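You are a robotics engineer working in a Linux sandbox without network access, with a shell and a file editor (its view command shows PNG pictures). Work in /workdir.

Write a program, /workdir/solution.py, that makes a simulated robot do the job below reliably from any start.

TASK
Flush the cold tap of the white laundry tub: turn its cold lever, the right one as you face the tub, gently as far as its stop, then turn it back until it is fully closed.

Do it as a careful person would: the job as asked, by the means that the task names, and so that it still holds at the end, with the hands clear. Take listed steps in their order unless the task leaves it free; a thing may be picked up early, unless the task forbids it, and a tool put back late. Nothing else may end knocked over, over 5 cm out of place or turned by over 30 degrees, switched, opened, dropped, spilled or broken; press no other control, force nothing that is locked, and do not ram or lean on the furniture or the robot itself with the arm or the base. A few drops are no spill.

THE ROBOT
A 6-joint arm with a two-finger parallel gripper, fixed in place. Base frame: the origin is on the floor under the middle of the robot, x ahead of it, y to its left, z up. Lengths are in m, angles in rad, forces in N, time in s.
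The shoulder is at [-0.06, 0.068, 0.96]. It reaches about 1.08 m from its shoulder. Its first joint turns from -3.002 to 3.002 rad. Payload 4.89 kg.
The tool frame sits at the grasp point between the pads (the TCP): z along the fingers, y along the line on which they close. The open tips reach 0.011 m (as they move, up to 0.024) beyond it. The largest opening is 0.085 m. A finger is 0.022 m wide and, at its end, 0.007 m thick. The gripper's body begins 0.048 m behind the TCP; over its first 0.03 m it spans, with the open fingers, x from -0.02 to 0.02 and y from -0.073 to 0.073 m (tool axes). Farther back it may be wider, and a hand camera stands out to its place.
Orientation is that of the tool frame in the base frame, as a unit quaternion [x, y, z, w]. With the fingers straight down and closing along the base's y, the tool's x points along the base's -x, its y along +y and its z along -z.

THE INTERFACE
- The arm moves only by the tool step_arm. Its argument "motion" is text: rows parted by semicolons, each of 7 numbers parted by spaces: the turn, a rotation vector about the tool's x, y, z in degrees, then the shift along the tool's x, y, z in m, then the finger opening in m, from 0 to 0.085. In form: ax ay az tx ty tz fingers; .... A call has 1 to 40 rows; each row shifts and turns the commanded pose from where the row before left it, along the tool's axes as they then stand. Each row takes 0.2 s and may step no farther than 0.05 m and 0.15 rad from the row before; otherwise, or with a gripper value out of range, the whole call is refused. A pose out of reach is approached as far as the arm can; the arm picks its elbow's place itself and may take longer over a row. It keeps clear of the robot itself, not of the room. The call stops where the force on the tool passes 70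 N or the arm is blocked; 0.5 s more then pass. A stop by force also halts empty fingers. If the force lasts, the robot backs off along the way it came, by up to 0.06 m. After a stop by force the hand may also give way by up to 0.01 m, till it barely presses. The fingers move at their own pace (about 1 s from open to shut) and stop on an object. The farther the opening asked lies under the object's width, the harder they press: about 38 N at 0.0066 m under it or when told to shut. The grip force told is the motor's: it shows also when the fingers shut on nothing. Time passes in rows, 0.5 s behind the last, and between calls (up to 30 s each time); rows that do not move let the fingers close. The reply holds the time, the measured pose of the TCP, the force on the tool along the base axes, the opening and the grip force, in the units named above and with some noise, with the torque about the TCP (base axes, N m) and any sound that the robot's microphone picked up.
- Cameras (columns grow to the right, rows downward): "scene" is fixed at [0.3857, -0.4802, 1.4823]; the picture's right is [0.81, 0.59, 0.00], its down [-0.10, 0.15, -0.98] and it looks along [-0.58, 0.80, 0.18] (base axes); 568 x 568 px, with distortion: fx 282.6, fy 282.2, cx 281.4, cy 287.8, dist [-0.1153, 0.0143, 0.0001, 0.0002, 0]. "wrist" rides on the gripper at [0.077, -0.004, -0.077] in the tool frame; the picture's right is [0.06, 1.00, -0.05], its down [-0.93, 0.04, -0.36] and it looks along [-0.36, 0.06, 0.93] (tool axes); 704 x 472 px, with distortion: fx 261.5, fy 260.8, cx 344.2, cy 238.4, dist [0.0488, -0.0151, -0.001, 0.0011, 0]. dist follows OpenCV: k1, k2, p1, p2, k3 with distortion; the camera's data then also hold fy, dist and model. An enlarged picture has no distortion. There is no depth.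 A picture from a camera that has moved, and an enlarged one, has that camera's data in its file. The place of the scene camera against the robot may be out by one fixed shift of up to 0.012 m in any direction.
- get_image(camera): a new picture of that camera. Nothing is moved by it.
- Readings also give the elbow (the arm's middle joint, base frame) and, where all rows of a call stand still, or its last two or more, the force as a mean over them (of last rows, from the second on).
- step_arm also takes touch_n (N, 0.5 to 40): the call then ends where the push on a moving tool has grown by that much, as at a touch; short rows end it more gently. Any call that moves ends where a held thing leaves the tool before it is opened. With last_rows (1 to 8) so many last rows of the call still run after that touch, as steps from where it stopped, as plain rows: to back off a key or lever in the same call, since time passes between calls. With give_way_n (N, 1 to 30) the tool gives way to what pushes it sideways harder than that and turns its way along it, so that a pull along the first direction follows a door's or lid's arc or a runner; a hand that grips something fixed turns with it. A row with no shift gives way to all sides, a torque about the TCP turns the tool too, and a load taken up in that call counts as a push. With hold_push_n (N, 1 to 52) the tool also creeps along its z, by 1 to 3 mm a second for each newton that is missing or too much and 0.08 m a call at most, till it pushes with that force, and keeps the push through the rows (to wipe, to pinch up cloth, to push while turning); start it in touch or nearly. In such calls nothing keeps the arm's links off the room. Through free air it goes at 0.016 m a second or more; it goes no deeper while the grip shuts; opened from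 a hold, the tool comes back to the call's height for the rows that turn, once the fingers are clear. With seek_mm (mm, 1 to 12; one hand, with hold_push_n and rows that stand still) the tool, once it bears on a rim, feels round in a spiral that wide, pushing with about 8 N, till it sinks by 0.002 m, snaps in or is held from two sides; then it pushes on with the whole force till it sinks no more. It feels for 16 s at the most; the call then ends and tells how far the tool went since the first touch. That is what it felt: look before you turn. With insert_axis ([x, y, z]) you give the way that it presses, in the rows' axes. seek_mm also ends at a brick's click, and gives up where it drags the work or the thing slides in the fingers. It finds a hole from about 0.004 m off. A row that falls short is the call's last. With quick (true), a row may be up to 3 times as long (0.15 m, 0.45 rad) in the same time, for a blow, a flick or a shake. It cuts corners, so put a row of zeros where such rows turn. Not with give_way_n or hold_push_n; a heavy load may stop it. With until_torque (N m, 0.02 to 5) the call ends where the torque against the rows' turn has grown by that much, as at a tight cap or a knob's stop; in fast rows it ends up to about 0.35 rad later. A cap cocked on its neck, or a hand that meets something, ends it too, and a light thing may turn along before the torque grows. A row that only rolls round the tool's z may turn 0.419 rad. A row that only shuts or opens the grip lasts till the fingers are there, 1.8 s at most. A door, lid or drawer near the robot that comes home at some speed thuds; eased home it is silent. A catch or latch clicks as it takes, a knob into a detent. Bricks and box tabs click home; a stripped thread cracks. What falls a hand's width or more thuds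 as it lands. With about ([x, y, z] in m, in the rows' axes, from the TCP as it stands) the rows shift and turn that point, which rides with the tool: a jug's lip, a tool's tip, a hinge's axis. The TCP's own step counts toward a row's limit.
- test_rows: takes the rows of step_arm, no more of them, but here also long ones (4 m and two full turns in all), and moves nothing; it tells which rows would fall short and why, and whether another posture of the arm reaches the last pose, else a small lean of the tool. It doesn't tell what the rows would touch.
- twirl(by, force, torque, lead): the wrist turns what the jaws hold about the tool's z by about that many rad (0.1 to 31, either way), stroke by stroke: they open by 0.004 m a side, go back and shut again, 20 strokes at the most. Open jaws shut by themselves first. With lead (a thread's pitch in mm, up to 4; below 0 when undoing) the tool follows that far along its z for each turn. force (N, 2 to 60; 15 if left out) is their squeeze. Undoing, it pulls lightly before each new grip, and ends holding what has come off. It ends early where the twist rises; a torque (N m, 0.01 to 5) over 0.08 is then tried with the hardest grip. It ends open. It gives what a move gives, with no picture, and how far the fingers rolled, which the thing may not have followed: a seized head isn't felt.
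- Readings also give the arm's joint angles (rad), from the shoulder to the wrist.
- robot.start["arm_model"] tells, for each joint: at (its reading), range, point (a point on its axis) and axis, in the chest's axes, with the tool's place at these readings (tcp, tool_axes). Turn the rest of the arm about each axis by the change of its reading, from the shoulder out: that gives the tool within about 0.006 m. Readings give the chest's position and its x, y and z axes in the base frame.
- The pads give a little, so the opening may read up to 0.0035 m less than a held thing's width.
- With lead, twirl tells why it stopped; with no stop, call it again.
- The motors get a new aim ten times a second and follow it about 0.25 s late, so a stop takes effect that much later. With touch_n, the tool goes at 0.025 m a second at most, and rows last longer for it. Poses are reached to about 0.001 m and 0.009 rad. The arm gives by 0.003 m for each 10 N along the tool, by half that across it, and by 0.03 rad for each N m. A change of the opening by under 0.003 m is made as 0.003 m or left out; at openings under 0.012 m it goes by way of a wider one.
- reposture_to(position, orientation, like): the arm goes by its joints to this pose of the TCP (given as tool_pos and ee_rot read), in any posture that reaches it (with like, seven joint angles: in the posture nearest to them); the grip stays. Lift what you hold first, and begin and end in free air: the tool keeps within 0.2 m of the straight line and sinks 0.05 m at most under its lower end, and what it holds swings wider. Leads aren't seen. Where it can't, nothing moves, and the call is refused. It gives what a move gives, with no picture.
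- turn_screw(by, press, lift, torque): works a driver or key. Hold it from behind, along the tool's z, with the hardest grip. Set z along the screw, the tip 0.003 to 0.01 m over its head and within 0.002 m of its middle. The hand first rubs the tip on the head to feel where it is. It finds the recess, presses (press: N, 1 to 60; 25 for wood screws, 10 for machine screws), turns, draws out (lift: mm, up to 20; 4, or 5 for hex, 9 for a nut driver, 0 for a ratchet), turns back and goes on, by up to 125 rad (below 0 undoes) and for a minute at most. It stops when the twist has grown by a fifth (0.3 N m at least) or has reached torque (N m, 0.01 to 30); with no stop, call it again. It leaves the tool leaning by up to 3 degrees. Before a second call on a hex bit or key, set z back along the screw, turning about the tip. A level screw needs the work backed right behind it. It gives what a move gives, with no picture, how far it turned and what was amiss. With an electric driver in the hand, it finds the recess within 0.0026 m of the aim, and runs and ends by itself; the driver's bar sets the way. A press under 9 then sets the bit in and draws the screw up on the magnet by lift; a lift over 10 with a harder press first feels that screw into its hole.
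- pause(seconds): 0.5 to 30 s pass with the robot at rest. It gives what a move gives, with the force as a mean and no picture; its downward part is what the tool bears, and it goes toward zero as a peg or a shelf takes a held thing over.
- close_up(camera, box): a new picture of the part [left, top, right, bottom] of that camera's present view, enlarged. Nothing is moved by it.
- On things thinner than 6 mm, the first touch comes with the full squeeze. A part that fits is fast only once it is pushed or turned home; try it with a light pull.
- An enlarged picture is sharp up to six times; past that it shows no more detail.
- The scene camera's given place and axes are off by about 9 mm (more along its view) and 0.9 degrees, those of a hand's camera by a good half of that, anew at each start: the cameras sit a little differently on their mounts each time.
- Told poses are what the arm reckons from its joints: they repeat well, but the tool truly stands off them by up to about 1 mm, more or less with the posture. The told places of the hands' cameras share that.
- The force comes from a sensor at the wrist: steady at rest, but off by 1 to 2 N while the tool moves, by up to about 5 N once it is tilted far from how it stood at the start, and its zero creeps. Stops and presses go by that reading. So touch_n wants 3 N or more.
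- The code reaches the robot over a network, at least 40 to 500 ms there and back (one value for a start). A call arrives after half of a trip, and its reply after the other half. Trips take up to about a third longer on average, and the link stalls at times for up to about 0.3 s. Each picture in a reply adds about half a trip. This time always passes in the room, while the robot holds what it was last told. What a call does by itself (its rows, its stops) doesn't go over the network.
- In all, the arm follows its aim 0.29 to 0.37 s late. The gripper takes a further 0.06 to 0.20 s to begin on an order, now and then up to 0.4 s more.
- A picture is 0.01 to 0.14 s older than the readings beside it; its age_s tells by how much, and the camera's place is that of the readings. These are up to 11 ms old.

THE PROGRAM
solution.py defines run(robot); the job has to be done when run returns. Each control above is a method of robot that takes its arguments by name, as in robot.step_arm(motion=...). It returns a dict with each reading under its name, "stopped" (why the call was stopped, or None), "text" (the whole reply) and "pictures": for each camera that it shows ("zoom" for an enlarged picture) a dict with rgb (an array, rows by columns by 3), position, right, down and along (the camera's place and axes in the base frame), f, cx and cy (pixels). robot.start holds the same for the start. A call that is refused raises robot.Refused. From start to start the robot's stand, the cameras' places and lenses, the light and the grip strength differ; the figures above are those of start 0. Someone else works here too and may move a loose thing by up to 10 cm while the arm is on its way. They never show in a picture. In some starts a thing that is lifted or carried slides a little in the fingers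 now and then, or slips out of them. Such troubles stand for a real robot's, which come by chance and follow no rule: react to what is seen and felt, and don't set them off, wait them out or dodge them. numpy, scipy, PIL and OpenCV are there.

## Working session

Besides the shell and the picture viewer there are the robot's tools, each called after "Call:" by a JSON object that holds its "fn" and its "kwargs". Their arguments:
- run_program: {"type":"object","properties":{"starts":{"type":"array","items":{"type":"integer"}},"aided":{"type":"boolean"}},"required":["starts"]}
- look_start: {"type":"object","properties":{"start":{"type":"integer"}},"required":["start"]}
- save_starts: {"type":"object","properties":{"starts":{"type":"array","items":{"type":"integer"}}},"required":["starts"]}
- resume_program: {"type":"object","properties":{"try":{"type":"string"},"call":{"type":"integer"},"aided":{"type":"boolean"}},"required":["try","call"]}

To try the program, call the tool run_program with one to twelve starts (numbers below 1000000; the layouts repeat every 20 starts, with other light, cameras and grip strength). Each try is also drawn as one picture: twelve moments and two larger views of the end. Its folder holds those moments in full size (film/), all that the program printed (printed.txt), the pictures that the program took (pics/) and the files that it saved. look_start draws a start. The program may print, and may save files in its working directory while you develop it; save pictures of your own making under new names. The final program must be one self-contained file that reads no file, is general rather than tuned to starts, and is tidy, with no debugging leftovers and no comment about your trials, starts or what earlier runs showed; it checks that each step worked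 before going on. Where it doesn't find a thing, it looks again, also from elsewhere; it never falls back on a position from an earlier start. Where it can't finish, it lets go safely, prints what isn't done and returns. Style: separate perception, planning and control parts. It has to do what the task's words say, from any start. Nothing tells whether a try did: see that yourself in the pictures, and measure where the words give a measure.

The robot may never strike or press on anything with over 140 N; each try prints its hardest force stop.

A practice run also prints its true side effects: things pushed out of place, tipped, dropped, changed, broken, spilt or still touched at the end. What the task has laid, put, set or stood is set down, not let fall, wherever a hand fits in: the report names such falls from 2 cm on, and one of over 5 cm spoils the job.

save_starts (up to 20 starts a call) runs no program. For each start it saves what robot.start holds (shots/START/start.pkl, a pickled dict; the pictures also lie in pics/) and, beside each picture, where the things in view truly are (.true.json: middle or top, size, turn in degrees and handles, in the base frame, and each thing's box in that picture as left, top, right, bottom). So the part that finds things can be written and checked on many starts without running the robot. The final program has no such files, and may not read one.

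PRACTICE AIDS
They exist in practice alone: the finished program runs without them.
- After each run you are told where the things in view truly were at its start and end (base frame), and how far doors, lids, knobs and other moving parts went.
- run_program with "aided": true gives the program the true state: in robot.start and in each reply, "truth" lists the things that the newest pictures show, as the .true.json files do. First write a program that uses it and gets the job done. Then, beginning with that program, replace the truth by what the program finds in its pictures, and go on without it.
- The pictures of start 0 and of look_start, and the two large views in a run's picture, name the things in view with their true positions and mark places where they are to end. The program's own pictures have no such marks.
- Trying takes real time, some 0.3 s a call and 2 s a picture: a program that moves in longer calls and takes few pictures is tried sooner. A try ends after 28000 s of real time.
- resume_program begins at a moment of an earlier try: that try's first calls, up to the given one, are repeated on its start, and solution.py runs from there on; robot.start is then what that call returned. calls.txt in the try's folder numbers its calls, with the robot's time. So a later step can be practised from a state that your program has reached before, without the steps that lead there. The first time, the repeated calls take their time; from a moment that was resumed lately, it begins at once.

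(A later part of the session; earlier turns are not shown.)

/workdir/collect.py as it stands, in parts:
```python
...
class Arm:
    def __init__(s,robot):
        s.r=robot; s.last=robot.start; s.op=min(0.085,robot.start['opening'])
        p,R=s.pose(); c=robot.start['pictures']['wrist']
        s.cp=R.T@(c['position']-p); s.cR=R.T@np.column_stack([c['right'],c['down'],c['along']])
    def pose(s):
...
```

View /workdir/m.png

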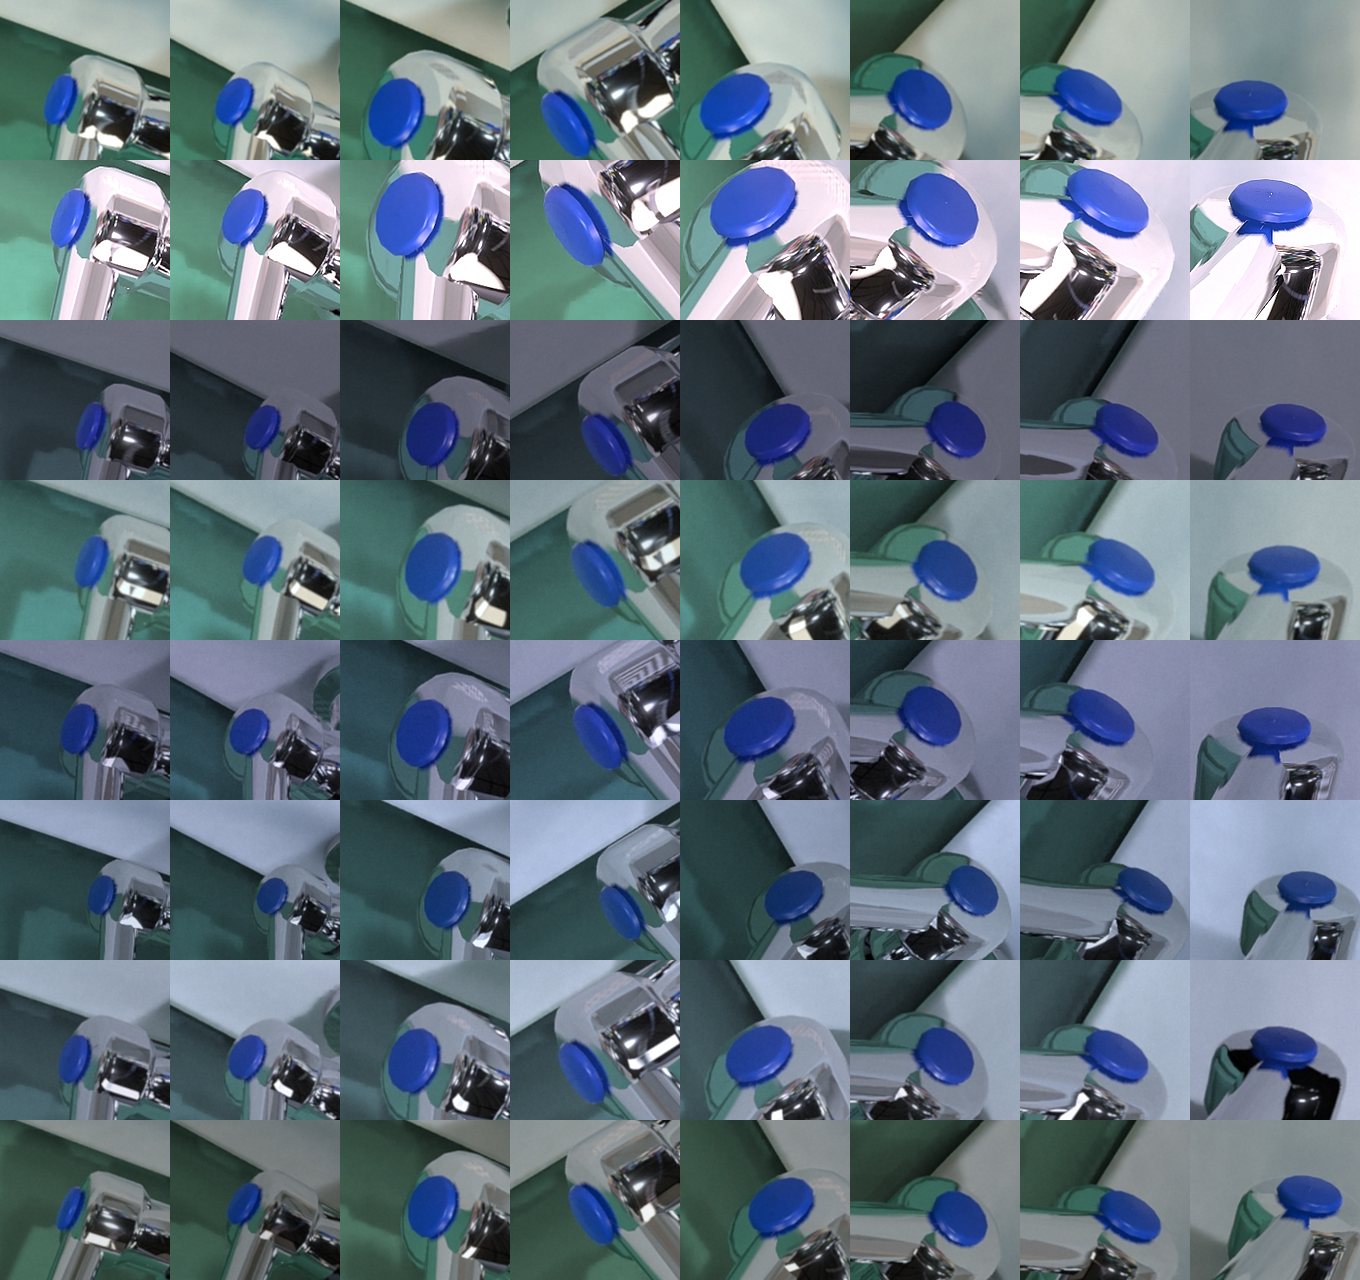

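View /workdir/m2.png

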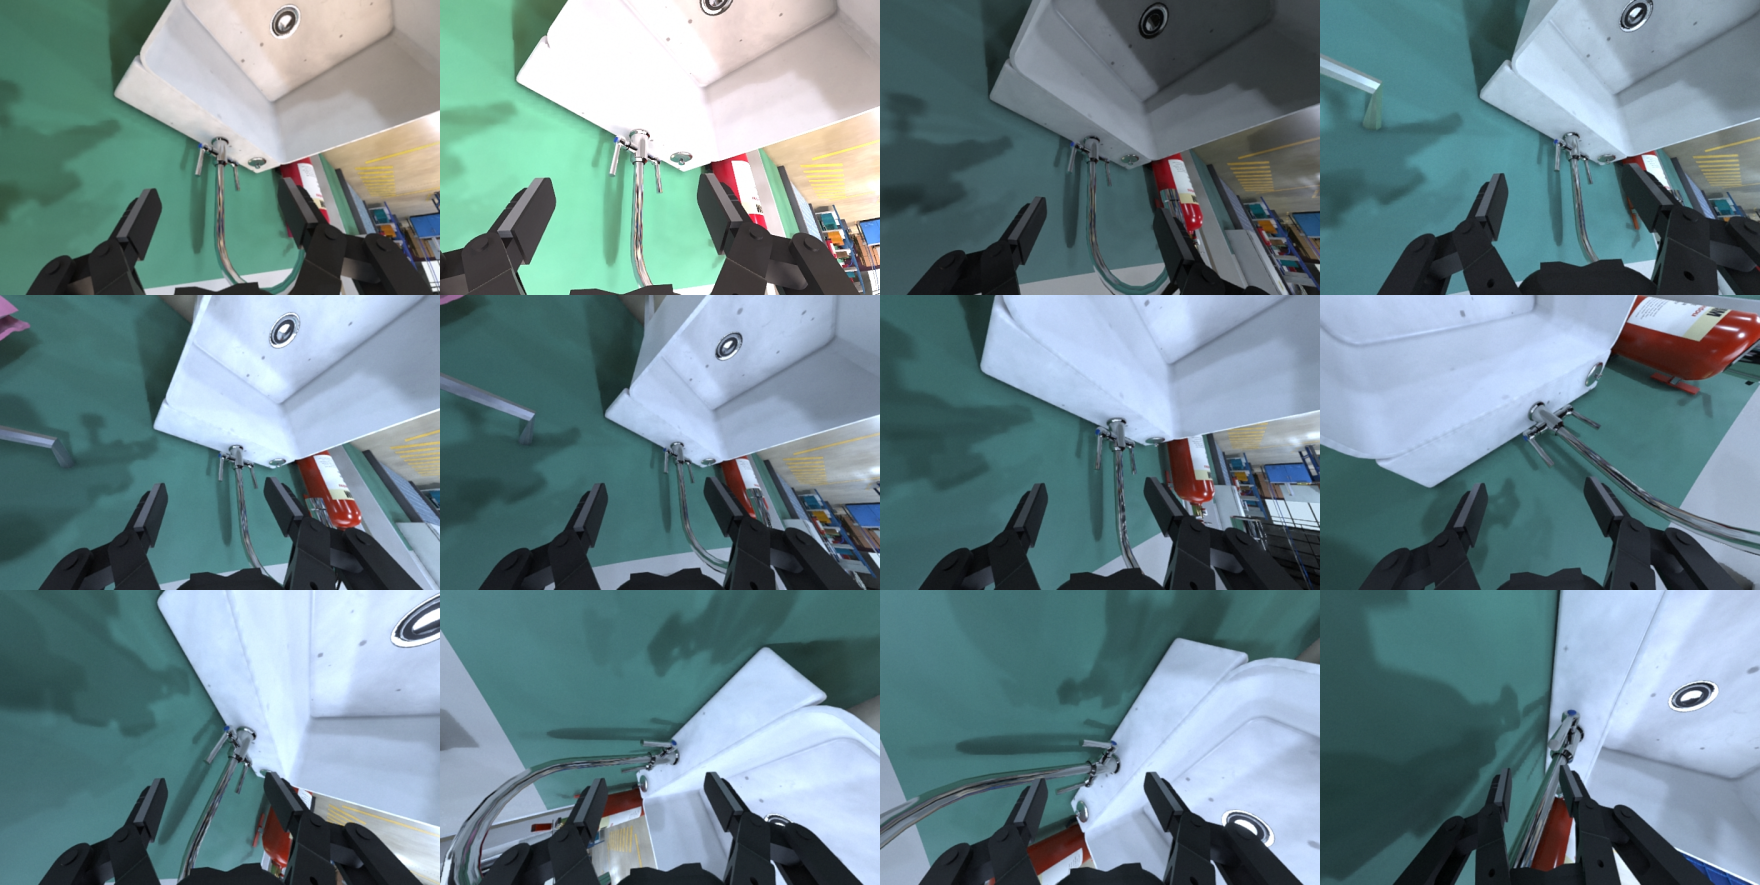

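```bash
cd /workdir; cat > percep.py <<'E'
from dataclasses import dataclass, replace
import cv2
import numpy as np
from scipy.ndimage import gaussian_filter1d
from scipy.optimize import least_squares
from scipy.spatial.transform import Rotation
UP = np.array([0.0, 0.0, 1.0])
CAP_DIAMETER=0.011
DECK_DROP=0.05
ROD_INSET=0.008
ROD_LEAN=0.12
def unit(v): return v/np.linalg.norm(v)
def rotation(v): return Rotation.from_rotvec(v).as_matrix()
def heading(d): return np.array([np.cos(np.radians(d)),np.sin(np.radians(d)),0.0])

@dataclass(frozen=True)
class View:
    rgb: np.ndarray
    position: np.ndarray
    axes: np.ndarray
    lens: np.ndarray
    dist: np.ndarray
    tool_axes: np.ndarray

    @classmethod
    def of(cls, picture, tool_axes):
        lens = np.array([[picture["f"], 0, picture["cx"]], [0, picture.get("fy", picture["f"]), picture["cy"]], [0, 0, 1]])
        axes = np.column_stack([picture["right"], picture["down"], picture["along"]])
        return cls(picture["rgb"], np.array(picture["position"]), Rotation.from_matrix(axes).as_matrix(), lens, np.array(picture.get("dist", np.zeros(5)), float), tool_axes)
    def project(self, points):
        local = (np.reshape(points, (-1, 3)) - self.position) @ self.axes
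        x,y=(local[:,:2]/np.maximum(local[:,2:],1e-3)).T
        k1,k2,p1,p2,k3=self.dist
        r2=np.minimum(x*x+y*y,4.0)
        g=1+r2*(k1+r2*(k2+r2*k3))
        b=np.column_stack([x*g+2*p1*x*y+p2*(r2+2*x*x),y*g+2*p2*x*y+p1*(r2+2*y*y)])
        return (b*np.diag(self.lens)[:2]+self.lens[:2,2]).reshape(np.shape(points)[:-1] + (2,))
    def rays(self, pixels):
        flat = cv2.undistortPoints(np.array(pixels, float).reshape(-1, 1, 2), self.lens, self.dist).reshape(-1,2)
        d=np.column_stack([flat,np.ones(len(flat))])@self.axes.T
        return d/np.linalg.norm(d,axis=1,keepdims=True)
    def sample(self, grid):
        pixels=self.project(grid).astype(np.float32)
        return cv2.remap(self.rgb, pixels, None, cv2.INTER_LINEAR, borderMode=cv2.BORDER_REPLICATE).astype(float)
    def remounted(self, error):
        return replace(self, position=self.position + self.tool_axes @ error[:3], axes=rotation(self.tool_axes @ error[3:]) @ self.axes)

@dataclass(frozen=True)
class Spot:
    view: View
    pixel: np.ndarray
    width: float

def blue_spots(view):
    red, green, blue = np.moveaxis(cv2.GaussianBlur(view.rgb.astype(np.float32), (0, 0), 0.8),2,0)
    blueness = (blue - np.maximum(red, green)) / (blue + 20)
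    count, labels, stats, _ = cv2.connectedComponentsWithStats((blueness > 0.27).astype(np.uint8))
    spots=[]
    for label in np.flatnonzero(stats[1:,4]>=12)+1:
        mask=(labels==label).astype(np.uint8)
        depth=cv2.distanceTransform(mask,cv2.DIST_L2,5).max()
        size=2*int(0.45*depth)+1
        mask=cv2.morphologyEx(mask,cv2.MORPH_OPEN,cv2.getStructuringElement(cv2.MORPH_ELLIPSE,(size,size)))
        pixels=np.argwhere(mask)[:,::-1]
        centre=pixels.mean(0)
        spread,dirs=np.linalg.eigh(np.cov(pixels.T)+np.eye(2)/12)
        minor,major=2*np.sqrt(spread)
        fill=len(pixels)/(np.pi*minor*major)
        if minor>0.22*major and fill>0.85:
            ends=view.rays([centre-major*dirs[:,1],centre+major*dirs[:,1]])
            spots.append(Spot(view,centre,np.linalg.norm(ends[0]-ends[1])))
    return spots

def triangulate(spots):
    across=[np.eye(3)-np.outer(r,r) for r in (s.view.rays(s.pixel)[0] for s in spots)]
    return np.linalg.lstsq(sum(across),sum(a@s.view.position for a,s in zip(across,spots)),rcond=None)[0]
def adjust(spots):
    def miss(x):
        out=[]
        for s in spots:
            v=s.view.remounted(x[3:]);out.append(np.cross(v.rays(s.pixel)[0],x[:3]-v.position))
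        return np.array(out)
    fit=least_squares(lambda x:np.r_[miss(x).ravel()/0.0004,x[3:6]/0.003,x[6:]/0.006],np.r_[triangulate(spots),np.zeros(6)],x_scale=0.001)
    return fit.x[:3],fit.x[3:],np.linalg.norm(miss(fit.x),axis=1).max()

def deck_edge(view,cap,bearing):
    right=heading(bearing);front=np.cross(right,UP)
    along=np.linspace(-0.15,0.18,67)[:,None,None];back=np.arange(0.015,0.095,0.001)[None,:,None]
    white=np.log(view.sample(cap-DECK_DROP*UP+along*right-back*front).min(axis=2)+10)
    step=-gaussian_filter1d(white,1.5,axis=1,order=1)
    return np.clip(step,-0.15,0.15).mean(0).max(), np.median(step,0).max()
E
cat > t1.py <<'E'
from percep import *
import glob,pickle,time
np.set_printoptions(precision=2,suppress=True,linewidth=170)
for fn in sorted(glob.glob('runs/008_*/views.pkl')):
    t,V=pickle.load(open(fn,'rb'));P=np.array(t['pivot']);u=unit(np.array(t['axis']));B=np.array([u,np.cross(u,UP),UP]);C=P+.03*u
    S=[];bl=[]
    for w,z,(p,R) in V:
        v=View.of(z,R);sp=blue_spots(v);S.append(max(sp,key=lambda s:s.width));x,y=S[-1].pixel.astype(int);r,g,b=v.rgb[y-3:y+4,x-3:x+4].mean((0,1));bl.append((b-max(r,g))/(b+20))
    print(fn,np.array(bl),np.array([s.width*np.linalg.norm(C-s.view.position) for s in S])*1e3)
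    print('  stereo',B@(triangulate(S[:2])-P)*1e3,'all',B@(triangulate(S)-P)*1e3)
    for sub in (S[:-1],S):
        X,e,m=adjust(sub);print('  BA',B@(X-P)*1e3,e*1e3,'%.2f'%(m*1e3))
    y0=np.degrees(np.arctan2(u[1],u[0]));out=[]
    for w,z,(p,R) in V:
        v=View.of(w,R).remounted(e);bs=np.arange(-3,3,.2)+y0;sc=np.array([deck_edge(v,X,b) for b in bs]);out.append([bs[sc[:,0].argmax()]-y0,bs[sc[:,1].argmax()]-y0,*sc.max(0)])
    print(np.array(out).T)
    v=View.of(V[1][0],V[1][2][1]);bs=np.arange(-180,180,1.)+y0;sc=np.array([deck_edge(v,triangulate(S[:2]),b) for b in bs]);print('  coarse',bs[sc.argmax(0)]-y0,sc.max(0),sc[abs(bs-y0)>10].max(0))
E
python t1.py
```

```text
runs/008_start12/views.pkl [0.54 0.55 0.55 0.54 0.55 0.53 0.53 0.51] [13.49 13.34 13.4  13.37 13.54 13.44 13.36 13.22]
  stereo [34.04 -4.92  5.15] all [34.8   1.    8.46]
  BA [32.7  -0.42  0.9 ] [ 4.81  3.46  0.58 -1.37  0.91 -3.96] 0.29
  BA [32.42 -0.87  0.34] [ 5.76  2.98 -0.18 -2.52  0.22 -5.35] 0.27
[[ 0.4  -1.4  -0.2   0.8  -1.6  -0.6   0.8  -0.6 ]
 [-0.4  -0.4  -0.8   0.   -0.2  -0.2   0.   -0.4 ]
 [ 0.1   0.12  0.12  0.1   0.12  0.11  0.12  0.13]
 [ 0.14  0.16  0.18  0.19  0.22  0.21  0.22  0.25]]
  coarse [-2. -1.] [0.12 0.16] [0.03 0.01]
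runs/008_start15/views.pkl [0.51 0.51 0.52 0.51 0.51 0.5  0.49 0.47] [13.59 13.67 13.95 13.54 13.67 13.83 13.68 13.42]
  stereo [34.94 -0.09 -4.86] all [30.73 -5.58 -7.02]
  BA [32.35 -0.52 -0.46] [-2.41  0.71 -0.69 -0.94 -5.37 -1.2 ] 0.20
  BA [32.09 -0.89 -0.87] [-2.01  0.41 -0.95 -1.65 -5.66 -1.68] 0.25
[[-0.2  -1.2   0.2   0.2  -1.4   0.4   0.6   0.2 ]
 [-0.6  -0.4  -0.2   0.   -0.2   0.    0.    0.4 ]
 [ 0.13  0.11  0.11  0.1   0.11  0.11  0.11  0.12]
 [ 0.2   0.2   0.24  0.23  0.26  0.25  0.25  0.2 ]]
  coarse [-1.  0.] [0.11 0.19] [0.04 0.  ]
runs/008_start16/views.pkl [0.54 0.57 0.57 0.56 0.57 0.56 0.56 0.55] [14.16 13.89 13.97 14.04 13.97 13.89 13.92 13.67]
  stereo [27.99  1.11  7.82] all [34.35  8.84 10.91]
  BA [32.04 -0.11  0.36] [ 5.59 -2.18  1.4   3.85  3.49  0.46] 0.28
  BA [31.94 -0.2   0.42] [ 5.67 -2.17  2.47  4.42  1.98 -0.02] 0.32
[[-0.2   0.    0.    0.2  -1.6  -1.    0.2   0.  ]
 [-0.6  -0.2  -0.6  -0.2  -0.8  -0.4  -0.2   0.2 ]
 [ 0.09  0.08  0.11  0.1   0.12  0.11  0.11  0.13]
 [ 0.1   0.12  0.15  0.14  0.17  0.18  0.17  0.18]]
  coarse [ 0. -1.] [0.08 0.12] [0.04 0.01]
runs/008_start19/views.pkl [0.44 0.46 0.46 0.46 0.46 0.45 0.45 0.44] [13.26 13.23 13.43 13.3  13.36 13.47 13.31 13.01]
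  stereo [29.71  1.81  0.54] all [30.64  2.15  1.23]
  BA [31.4   1.14  0.17] [ 3.1   0.21 -1.04  4.17 -3.38 -0.16] 0.17
  BA [31.18  0.78 -0.25] [ 3.63 -0.04 -1.45  3.8  -3.76 -1.25] 0.20
[[-0.2  -1.2  -0.2  -0.2  -1.2  -0.6   0.6   0.2 ]
 [-0.8  -0.4  -1.2  -0.4  -1.   -0.8  -0.8   0.6 ]
 [ 0.07  0.09  0.09  0.09  0.12  0.11  0.1   0.14]
 [ 0.1   0.11  0.13  0.13  0.16  0.15  0.15  0.19]]
  coarse [-1. -1.] [0.09 0.11] [0.03 0.01]
runs/008_start2/views.pkl [0.54 0.54 0.54 0.54 0.54 0.53 0.52 0.52] [13.8  13.83 13.76 13.76 13.71 13.75 13.74 13.4 ]
  stereo [30.03 -3.98  0.34] all [30.69 -1.11  2.01]
  BA [30.51 -1.26  1.33] [ 1.07 -2.35 -1.29 -5.98 -0.13 -7.  ] 0.29
  BA [30.49 -1.38  1.33] [ 1.52 -2.35 -0.74 -4.28 -1.96 -9.94] 0.32
[[-0.2  -0.6   0.4  -0.4  -1.2   0.6   0.2   0.4 ]
 [-0.2  -0.4  -0.4  -0.4   0.    0.   -0.6   0.2 ]
 [ 0.1   0.13  0.11  0.1   0.13  0.11  0.11  0.15]
 [ 0.14  0.17  0.19  0.19  0.21  0.21  0.21  0.21]]
  coarse [-1. -1.] [0.13 0.17] [0.02 0.01]
runs/008_start23/views.pkl [0.46 0.45 0.46 0.45 0.45 0.45 0.44 0.43] [13.31 13.41 13.38 13.33 13.45 13.42 13.21 12.98]
  stereo [25.77  1.87  4.35] all [35.54 10.24  8.97]
  BA [32.47 -1.14  0.19] [ 4.2  -6.86  0.94  1.11  1.68 -0.61] 0.29
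  BA [32.34 -1.36 -0.05] [ 4.63 -6.87  0.69  1.82  1.11 -1.53] 0.26
[[ 0.   -1.4   0.4   0.2  -0.8  -0.8   1.   -0.2 ]
 [-0.6  -0.2  -0.8   0.   -0.6  -0.2  -0.4  -0.4 ]
 [ 0.1   0.13  0.11  0.11  0.13  0.11  0.11  0.14]
 [ 0.13  0.15  0.19  0.19  0.24  0.23  0.23  0.25]]
  coarse [-1.  0.] [0.13 0.15] [0.03 0.01]
runs/008_start4/views.pkl [0.51 0.51 0.51 0.5  0.51 0.5  0.5  0.52] [13.67 13.68 13.87 13.8  13.84 13.94 13.76 13.67]
  stereo [31.76 -2.89  4.76] all [35.05  3.86  7.37]
  BA [32.05 -1.03 -0.75] [ 2.52 -0.78  2.14 -3.57  5.94 -0.29] 0.27
  BA [32.22 -0.74 -0.26] [ 2.21 -0.93  3.59 -4.    4.79 -0.89] 0.27
[[ 0.4   0.    0.6   1.   -0.8  -0.8   0.8   0.  ]
 [ 0.4  -0.2   0.    0.4   0.   -0.4   0.    0.8 ]
 [ 0.09  0.11  0.11  0.1   0.12  0.11  0.11  0.13]
 [ 0.12  0.14  0.16  0.16  0.19  0.18  0.19  0.2 ]]
  coarse [0. 0.] [0.11 0.14] [0.03 0.01]
runs/008_start6/views.pkl [0.5  0.51 0.52 0.51 0.52 0.51 0.5  0.49] [13.96 14.03 14.42 14.43 14.52 14.35 14.37 14.38]
  stereo [34.12  1.41  4.17] all [36.33  8.63  6.34]
  BA [31.9   1.62 -0.44] [-1.9  -3.45  8.14 -5.05  2.56 -4.39] 0.39
  BA [32.18  1.92  0.05] [-2.98 -2.49  8.55 -1.9   4.36 -3.61] 0.54
[[ 0.    0.    1.    0.6  -0.6  -0.4   1.    0.6 ]
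 [-0.4   0.    0.2  -0.2   0.    0.2   0.2   0.  ]
 [ 0.09  0.08  0.1   0.09  0.13  0.11  0.11  0.11]
 [ 0.11  0.11  0.15  0.14  0.18  0.18  0.17  0.17]]
  coarse [-1. -1.] [0.08 0.11] [0.04 0.01]
```

```bash
cd /workdir; cat > t2.py <<'E'
from percep import *
import glob,pickle,time,json
from PIL import Image
np.set_printoptions(precision=2,suppress=True,linewidth=170)
def strip(v,cap,u,th,rs,ws,inset=.011,lean=.155):
    f=np.cross(u,UP);a=np.radians(th);d=np.cos(a)*UP+np.sin(a)*f+lean*u
    side=unit(np.cross(d,cap-v.position))
    return v.sample(cap-inset*u+rs[:,None,None]*d+ws[None,:,None]*side)
def score(v,cap,u,th,**k):
    s=np.log(strip(v,cap,u,th,np.arange(.02,.076,.002),np.arange(-.009,.0091,.0005),**k)+10)
    return np.abs(np.median(gaussian_filter1d(s,1,axis=1,order=1),0)).mean()
ims=[]
for fn in sorted(glob.glob('runs/008_*/views.pkl')):
    t,V=pickle.load(open(fn,'rb'));P=np.array(t['pivot']);u=unit(np.array(t['axis']))
    S=[max(blue_spots(View.of(z,R)),key=lambda s:s.width) for w,z,(p,R) in V]
    X,e,m=adjust(S[:-1]);W=[View.of(w,R).remounted(e) for w,z,(p,R) in V]
    ths=np.arange(-15,100,.5);sc=np.array([[score(v,X,u,th) for th in ths] for v in W])
    tot=np.exp(np.log(sc[2:-1]).mean(0))
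    print(fn,ths[sc.argmax(1)],sc.max(1),ths[tot.argmax()],'%.3f %.3f'%(tot.max(),tot[abs(ths)>8].max()))
    ims.append(np.hstack([strip(v,X,u,0,np.arange(.11,-.01,-.0004),np.arange(-.015,.0151,.0004)) for v in W[2:-1]]))
Image.fromarray(np.vstack([np.hstack(ims[:4]),np.hstack(ims[4:])]).astype(np.uint8)).save('m.png')
t,V=pickle.load(open('runs/002_start0/views.pkl','rb'));P=np.array(t['pivot']);u=unit(np.array(t['axis']))
for n in ('004','006','046','093'):
    c=json.load(open(f'runs/003_start0/pics/{n}_wrist.json'));c['rgb']=np.array(Image.open(f'runs/003_start0/pics/{n}_wrist.png').convert('RGB'))
    v=View.of(c,np.eye(3));sp=max(blue_spots(v),key=lambda s:s.width);C=P+.032*u;r=v.rays(sp.pixel)[0];C=v.position+r*(r@(C-v.position))
    sc=np.array([score(v,C,u,th) for th in ths]);print(n,ths[sc.argmax()],sc.max(),sc[abs(ths-ths[sc.argmax()])>10].max())
E
python t2.py
```

```text
runs/008_start12/views.pkl [59.5 51.  60.5 58.5  4.  -1.  36.5 10. ] [0.06 0.07 0.04 0.08 0.05 0.04 0.09 0.07] 1.5 0.039 0.028
runs/008_start15/views.pkl [60.5 53.   3.  57.   3.   0.5 36.  10.5] [0.09 0.1  0.05 0.06 0.05 0.05 0.09 0.08] 2.0 0.045 0.024
runs/008_start16/views.pkl [63.  49.5  5.  61.5  1.5 -0.5 33.   2. ] [0.05 0.07 0.03 0.08 0.04 0.04 0.07 0.05] 0.5 0.037 0.026
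runs/008_start19/views.pkl [58.  49.  64.5 57.5  2.  -0.5 35.  11. ] [0.05 0.04 0.03 0.06 0.03 0.03 0.06 0.06] 1.0 0.030 0.020
runs/008_start2/views.pkl [56.5 49.   4.  58.5  2.  -0.5 36.   5.5] [0.07 0.04 0.04 0.09 0.04 0.04 0.07 0.07] 1.5 0.036 0.022
runs/008_start23/views.pkl [58.  49.  61.  59.   2.5 -0.5 36.  10. ] [0.06 0.04 0.03 0.09 0.04 0.04 0.08 0.07] 0.5 0.034 0.021
runs/008_start4/views.pkl [60.  49.  62.5 55.5  3.  -0.5 34.   1.5] [0.05 0.04 0.03 0.05 0.04 0.04 0.07 0.07] 2.5 0.031 0.022
runs/008_start6/views.pkl [58.5 55.  58.  57.5  1.5 -0.5 35.5  9.5] [0.06 0.06 0.04 0.06 0.04 0.04 0.07 0.06] 1.0 0.035 0.022
004 11.5 0.08024763987721678 0.04382298865075139
006 3.5 0.057220615702887064 0.04535275917204943
046 82.5 0.08211668115044934 0.037962827012502226
093 11.0 0.08491053901659444 0.04171691058424445
```

View /workdir/m.png

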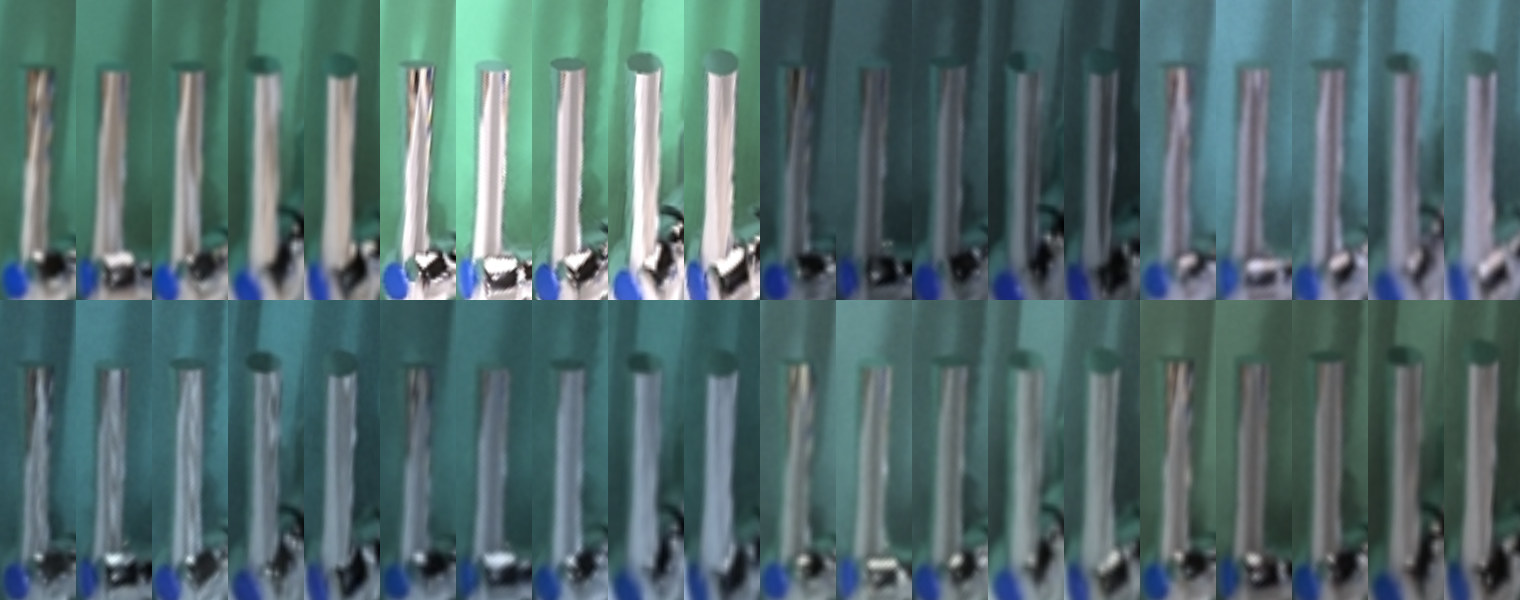

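```bash
cd /workdir; cat > t3.py <<'E'
from percep import *
import glob,pickle,time,json
from PIL import Image
np.set_printoptions(precision=2,suppress=True,linewidth=170)
WS=np.linspace(-1.6,1.6,41)
def score(v,cap,u,th,inset=.011,lean=.14,r0=.0052,r1=.007):
    f=np.cross(u,UP);a=np.radians(th);d=np.cos(a)*UP+np.sin(a)*f+lean*u
    side=unit(np.cross(d,cap-v.position));rs=np.arange(.024,.078,.002)[:,None,None]
    s=np.log(v.sample(cap-inset*u+rs*d+WS[None,:,None]*(r0+(r1-r0)*rs/.085)*side)+10)
    g=np.linalg.norm(np.median(gaussian_filter1d(s,1,axis=1,order=1),0),axis=1)
    return np.sqrt(np.prod([np.average(g,weights=np.exp(-((WS-k)/.12)**2/2)) for k in(-1,1)]))
D=[]
for fn in sorted(glob.glob('runs/008_*/views.pkl')):
    t,V=pickle.load(open(fn,'rb'));P=np.array(t['pivot']);u=unit(np.array(t['axis']))
    S=[max(blue_spots(View.of(z,R)),key=lambda s:s.width) for w,z,(p,R) in V]
    X,e,m=adjust(S[:-1]);W=[View.of(w,R).remounted(e) for w,z,(p,R) in V];D.append((X,u,W))
    ths=np.arange(-15,100,.5);sc=np.array([[score(v,X,u,th) for th in ths] for v in W])
    tot=np.exp(np.log(sc[2:-1]+1e-4).mean(0))
    print(fn,ths[sc.argmax(1)],sc.max(1),ths[tot.argmax()],'%.3f %.3f'%(tot.max(),tot[abs(ths)>12].max()))
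for inset in (.009,.010,.011,.012,.013):
    print(inset,np.array([np.mean([score(v,X,u,0,inset,l) for X,u,W in D for v in W[2:-1]]) for l in (.09,.105,.12,.135,.15,.165)])*100)
t,V=pickle.load(open('runs/002_start0/views.pkl','rb'));P=np.array(t['pivot']);u=unit(np.array(t['axis']))
for n in ('004','006','046','093'):
    c=json.load(open(f'runs/003_start0/pics/{n}_wrist.json'));c['rgb']=np.array(Image.open(f'runs/003_start0/pics/{n}_wrist.png').convert('RGB'))
    v=View.of(c,np.eye(3));sp=max(blue_spots(v),key=lambda s:s.width);C=P+.032*u;r=v.rays(sp.pixel)[0];C=v.position+r*(r@(C-v.position))
    sc=np.array([score(v,C,u,th) for th in ths]);print(n,ths[sc.argmax()],sc.max(),sc[abs(ths-ths[sc.argmax()])>10].max())
E
python t3.py
```

```text
runs/008_start12/views.pkl [-5.  -2.   6.5 58.5 -2.  -1.  -2.5  0. ] [0.09 0.14 0.07 0.11 0.14 0.12 0.19 0.17] -2.5 0.108 0.034
runs/008_start15/views.pkl [63.5 -2.5 56.5 -4.5 -1.5 -1.5 -2.5 19. ] [0.17 0.15 0.08 0.1  0.13 0.11 0.17 0.19] -2.0 0.107 0.029
runs/008_start16/views.pkl [65.  46.5 -3.5 60.  -2.5 -1.  -2.   2.5] [0.14 0.14 0.08 0.16 0.1  0.09 0.17 0.16] -2.5 0.090 0.029
runs/008_start19/views.pkl [59.  -2.5  3.5 62.5 -1.5 -2.  -3.   0. ] [0.11 0.08 0.05 0.11 0.08 0.07 0.13 0.16] -2.5 0.066 0.027
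runs/008_start2/views.pkl [59.  -2.5 -3.  59.5 -2.  -2.  -2.5  1.5] [0.12 0.09 0.06 0.1  0.11 0.1  0.17 0.21] -2.5 0.093 0.031
runs/008_start23/views.pkl [61.  -2.5 58.  62.5 -1.5 -0.5 -2.5 -0.5] [0.1  0.09 0.05 0.13 0.11 0.11 0.17 0.21] -2.0 0.090 0.035
runs/008_start4/views.pkl [59. -1.  4. 64. -1.  0. -2.  2.] [0.08 0.09 0.05 0.12 0.09 0.09 0.15 0.27] -1.0 0.081 0.026
runs/008_start6/views.pkl [57.5 -6.   4.  61.  -2.5 -0.5 -1.5 -0.5] [0.11 0.08 0.06 0.12 0.11 0.11 0.17 0.2 ] -2.0 0.093 0.030
0.009 [ 6.37  8.16  9.78 10.38  9.49  7.57]
0.01 [ 4.66  5.69  7.41  9.28 10.27  9.75]
0.011 [3.97 4.3  5.17 6.71 8.61 9.83]
0.012 [3.63 3.74 4.03 4.69 5.99 7.68]
0.013 [3.4  3.48 3.59 3.74 4.21 5.24]
004 0.0 0.1548170501164675 0.10164775190714376
006 0.0 0.13802343545532822 0.08963175174368074
046 86.5 0.23010894189367714 0.05135853021457036
093 0.0 0.15594728594356752 0.12507907419207484
```

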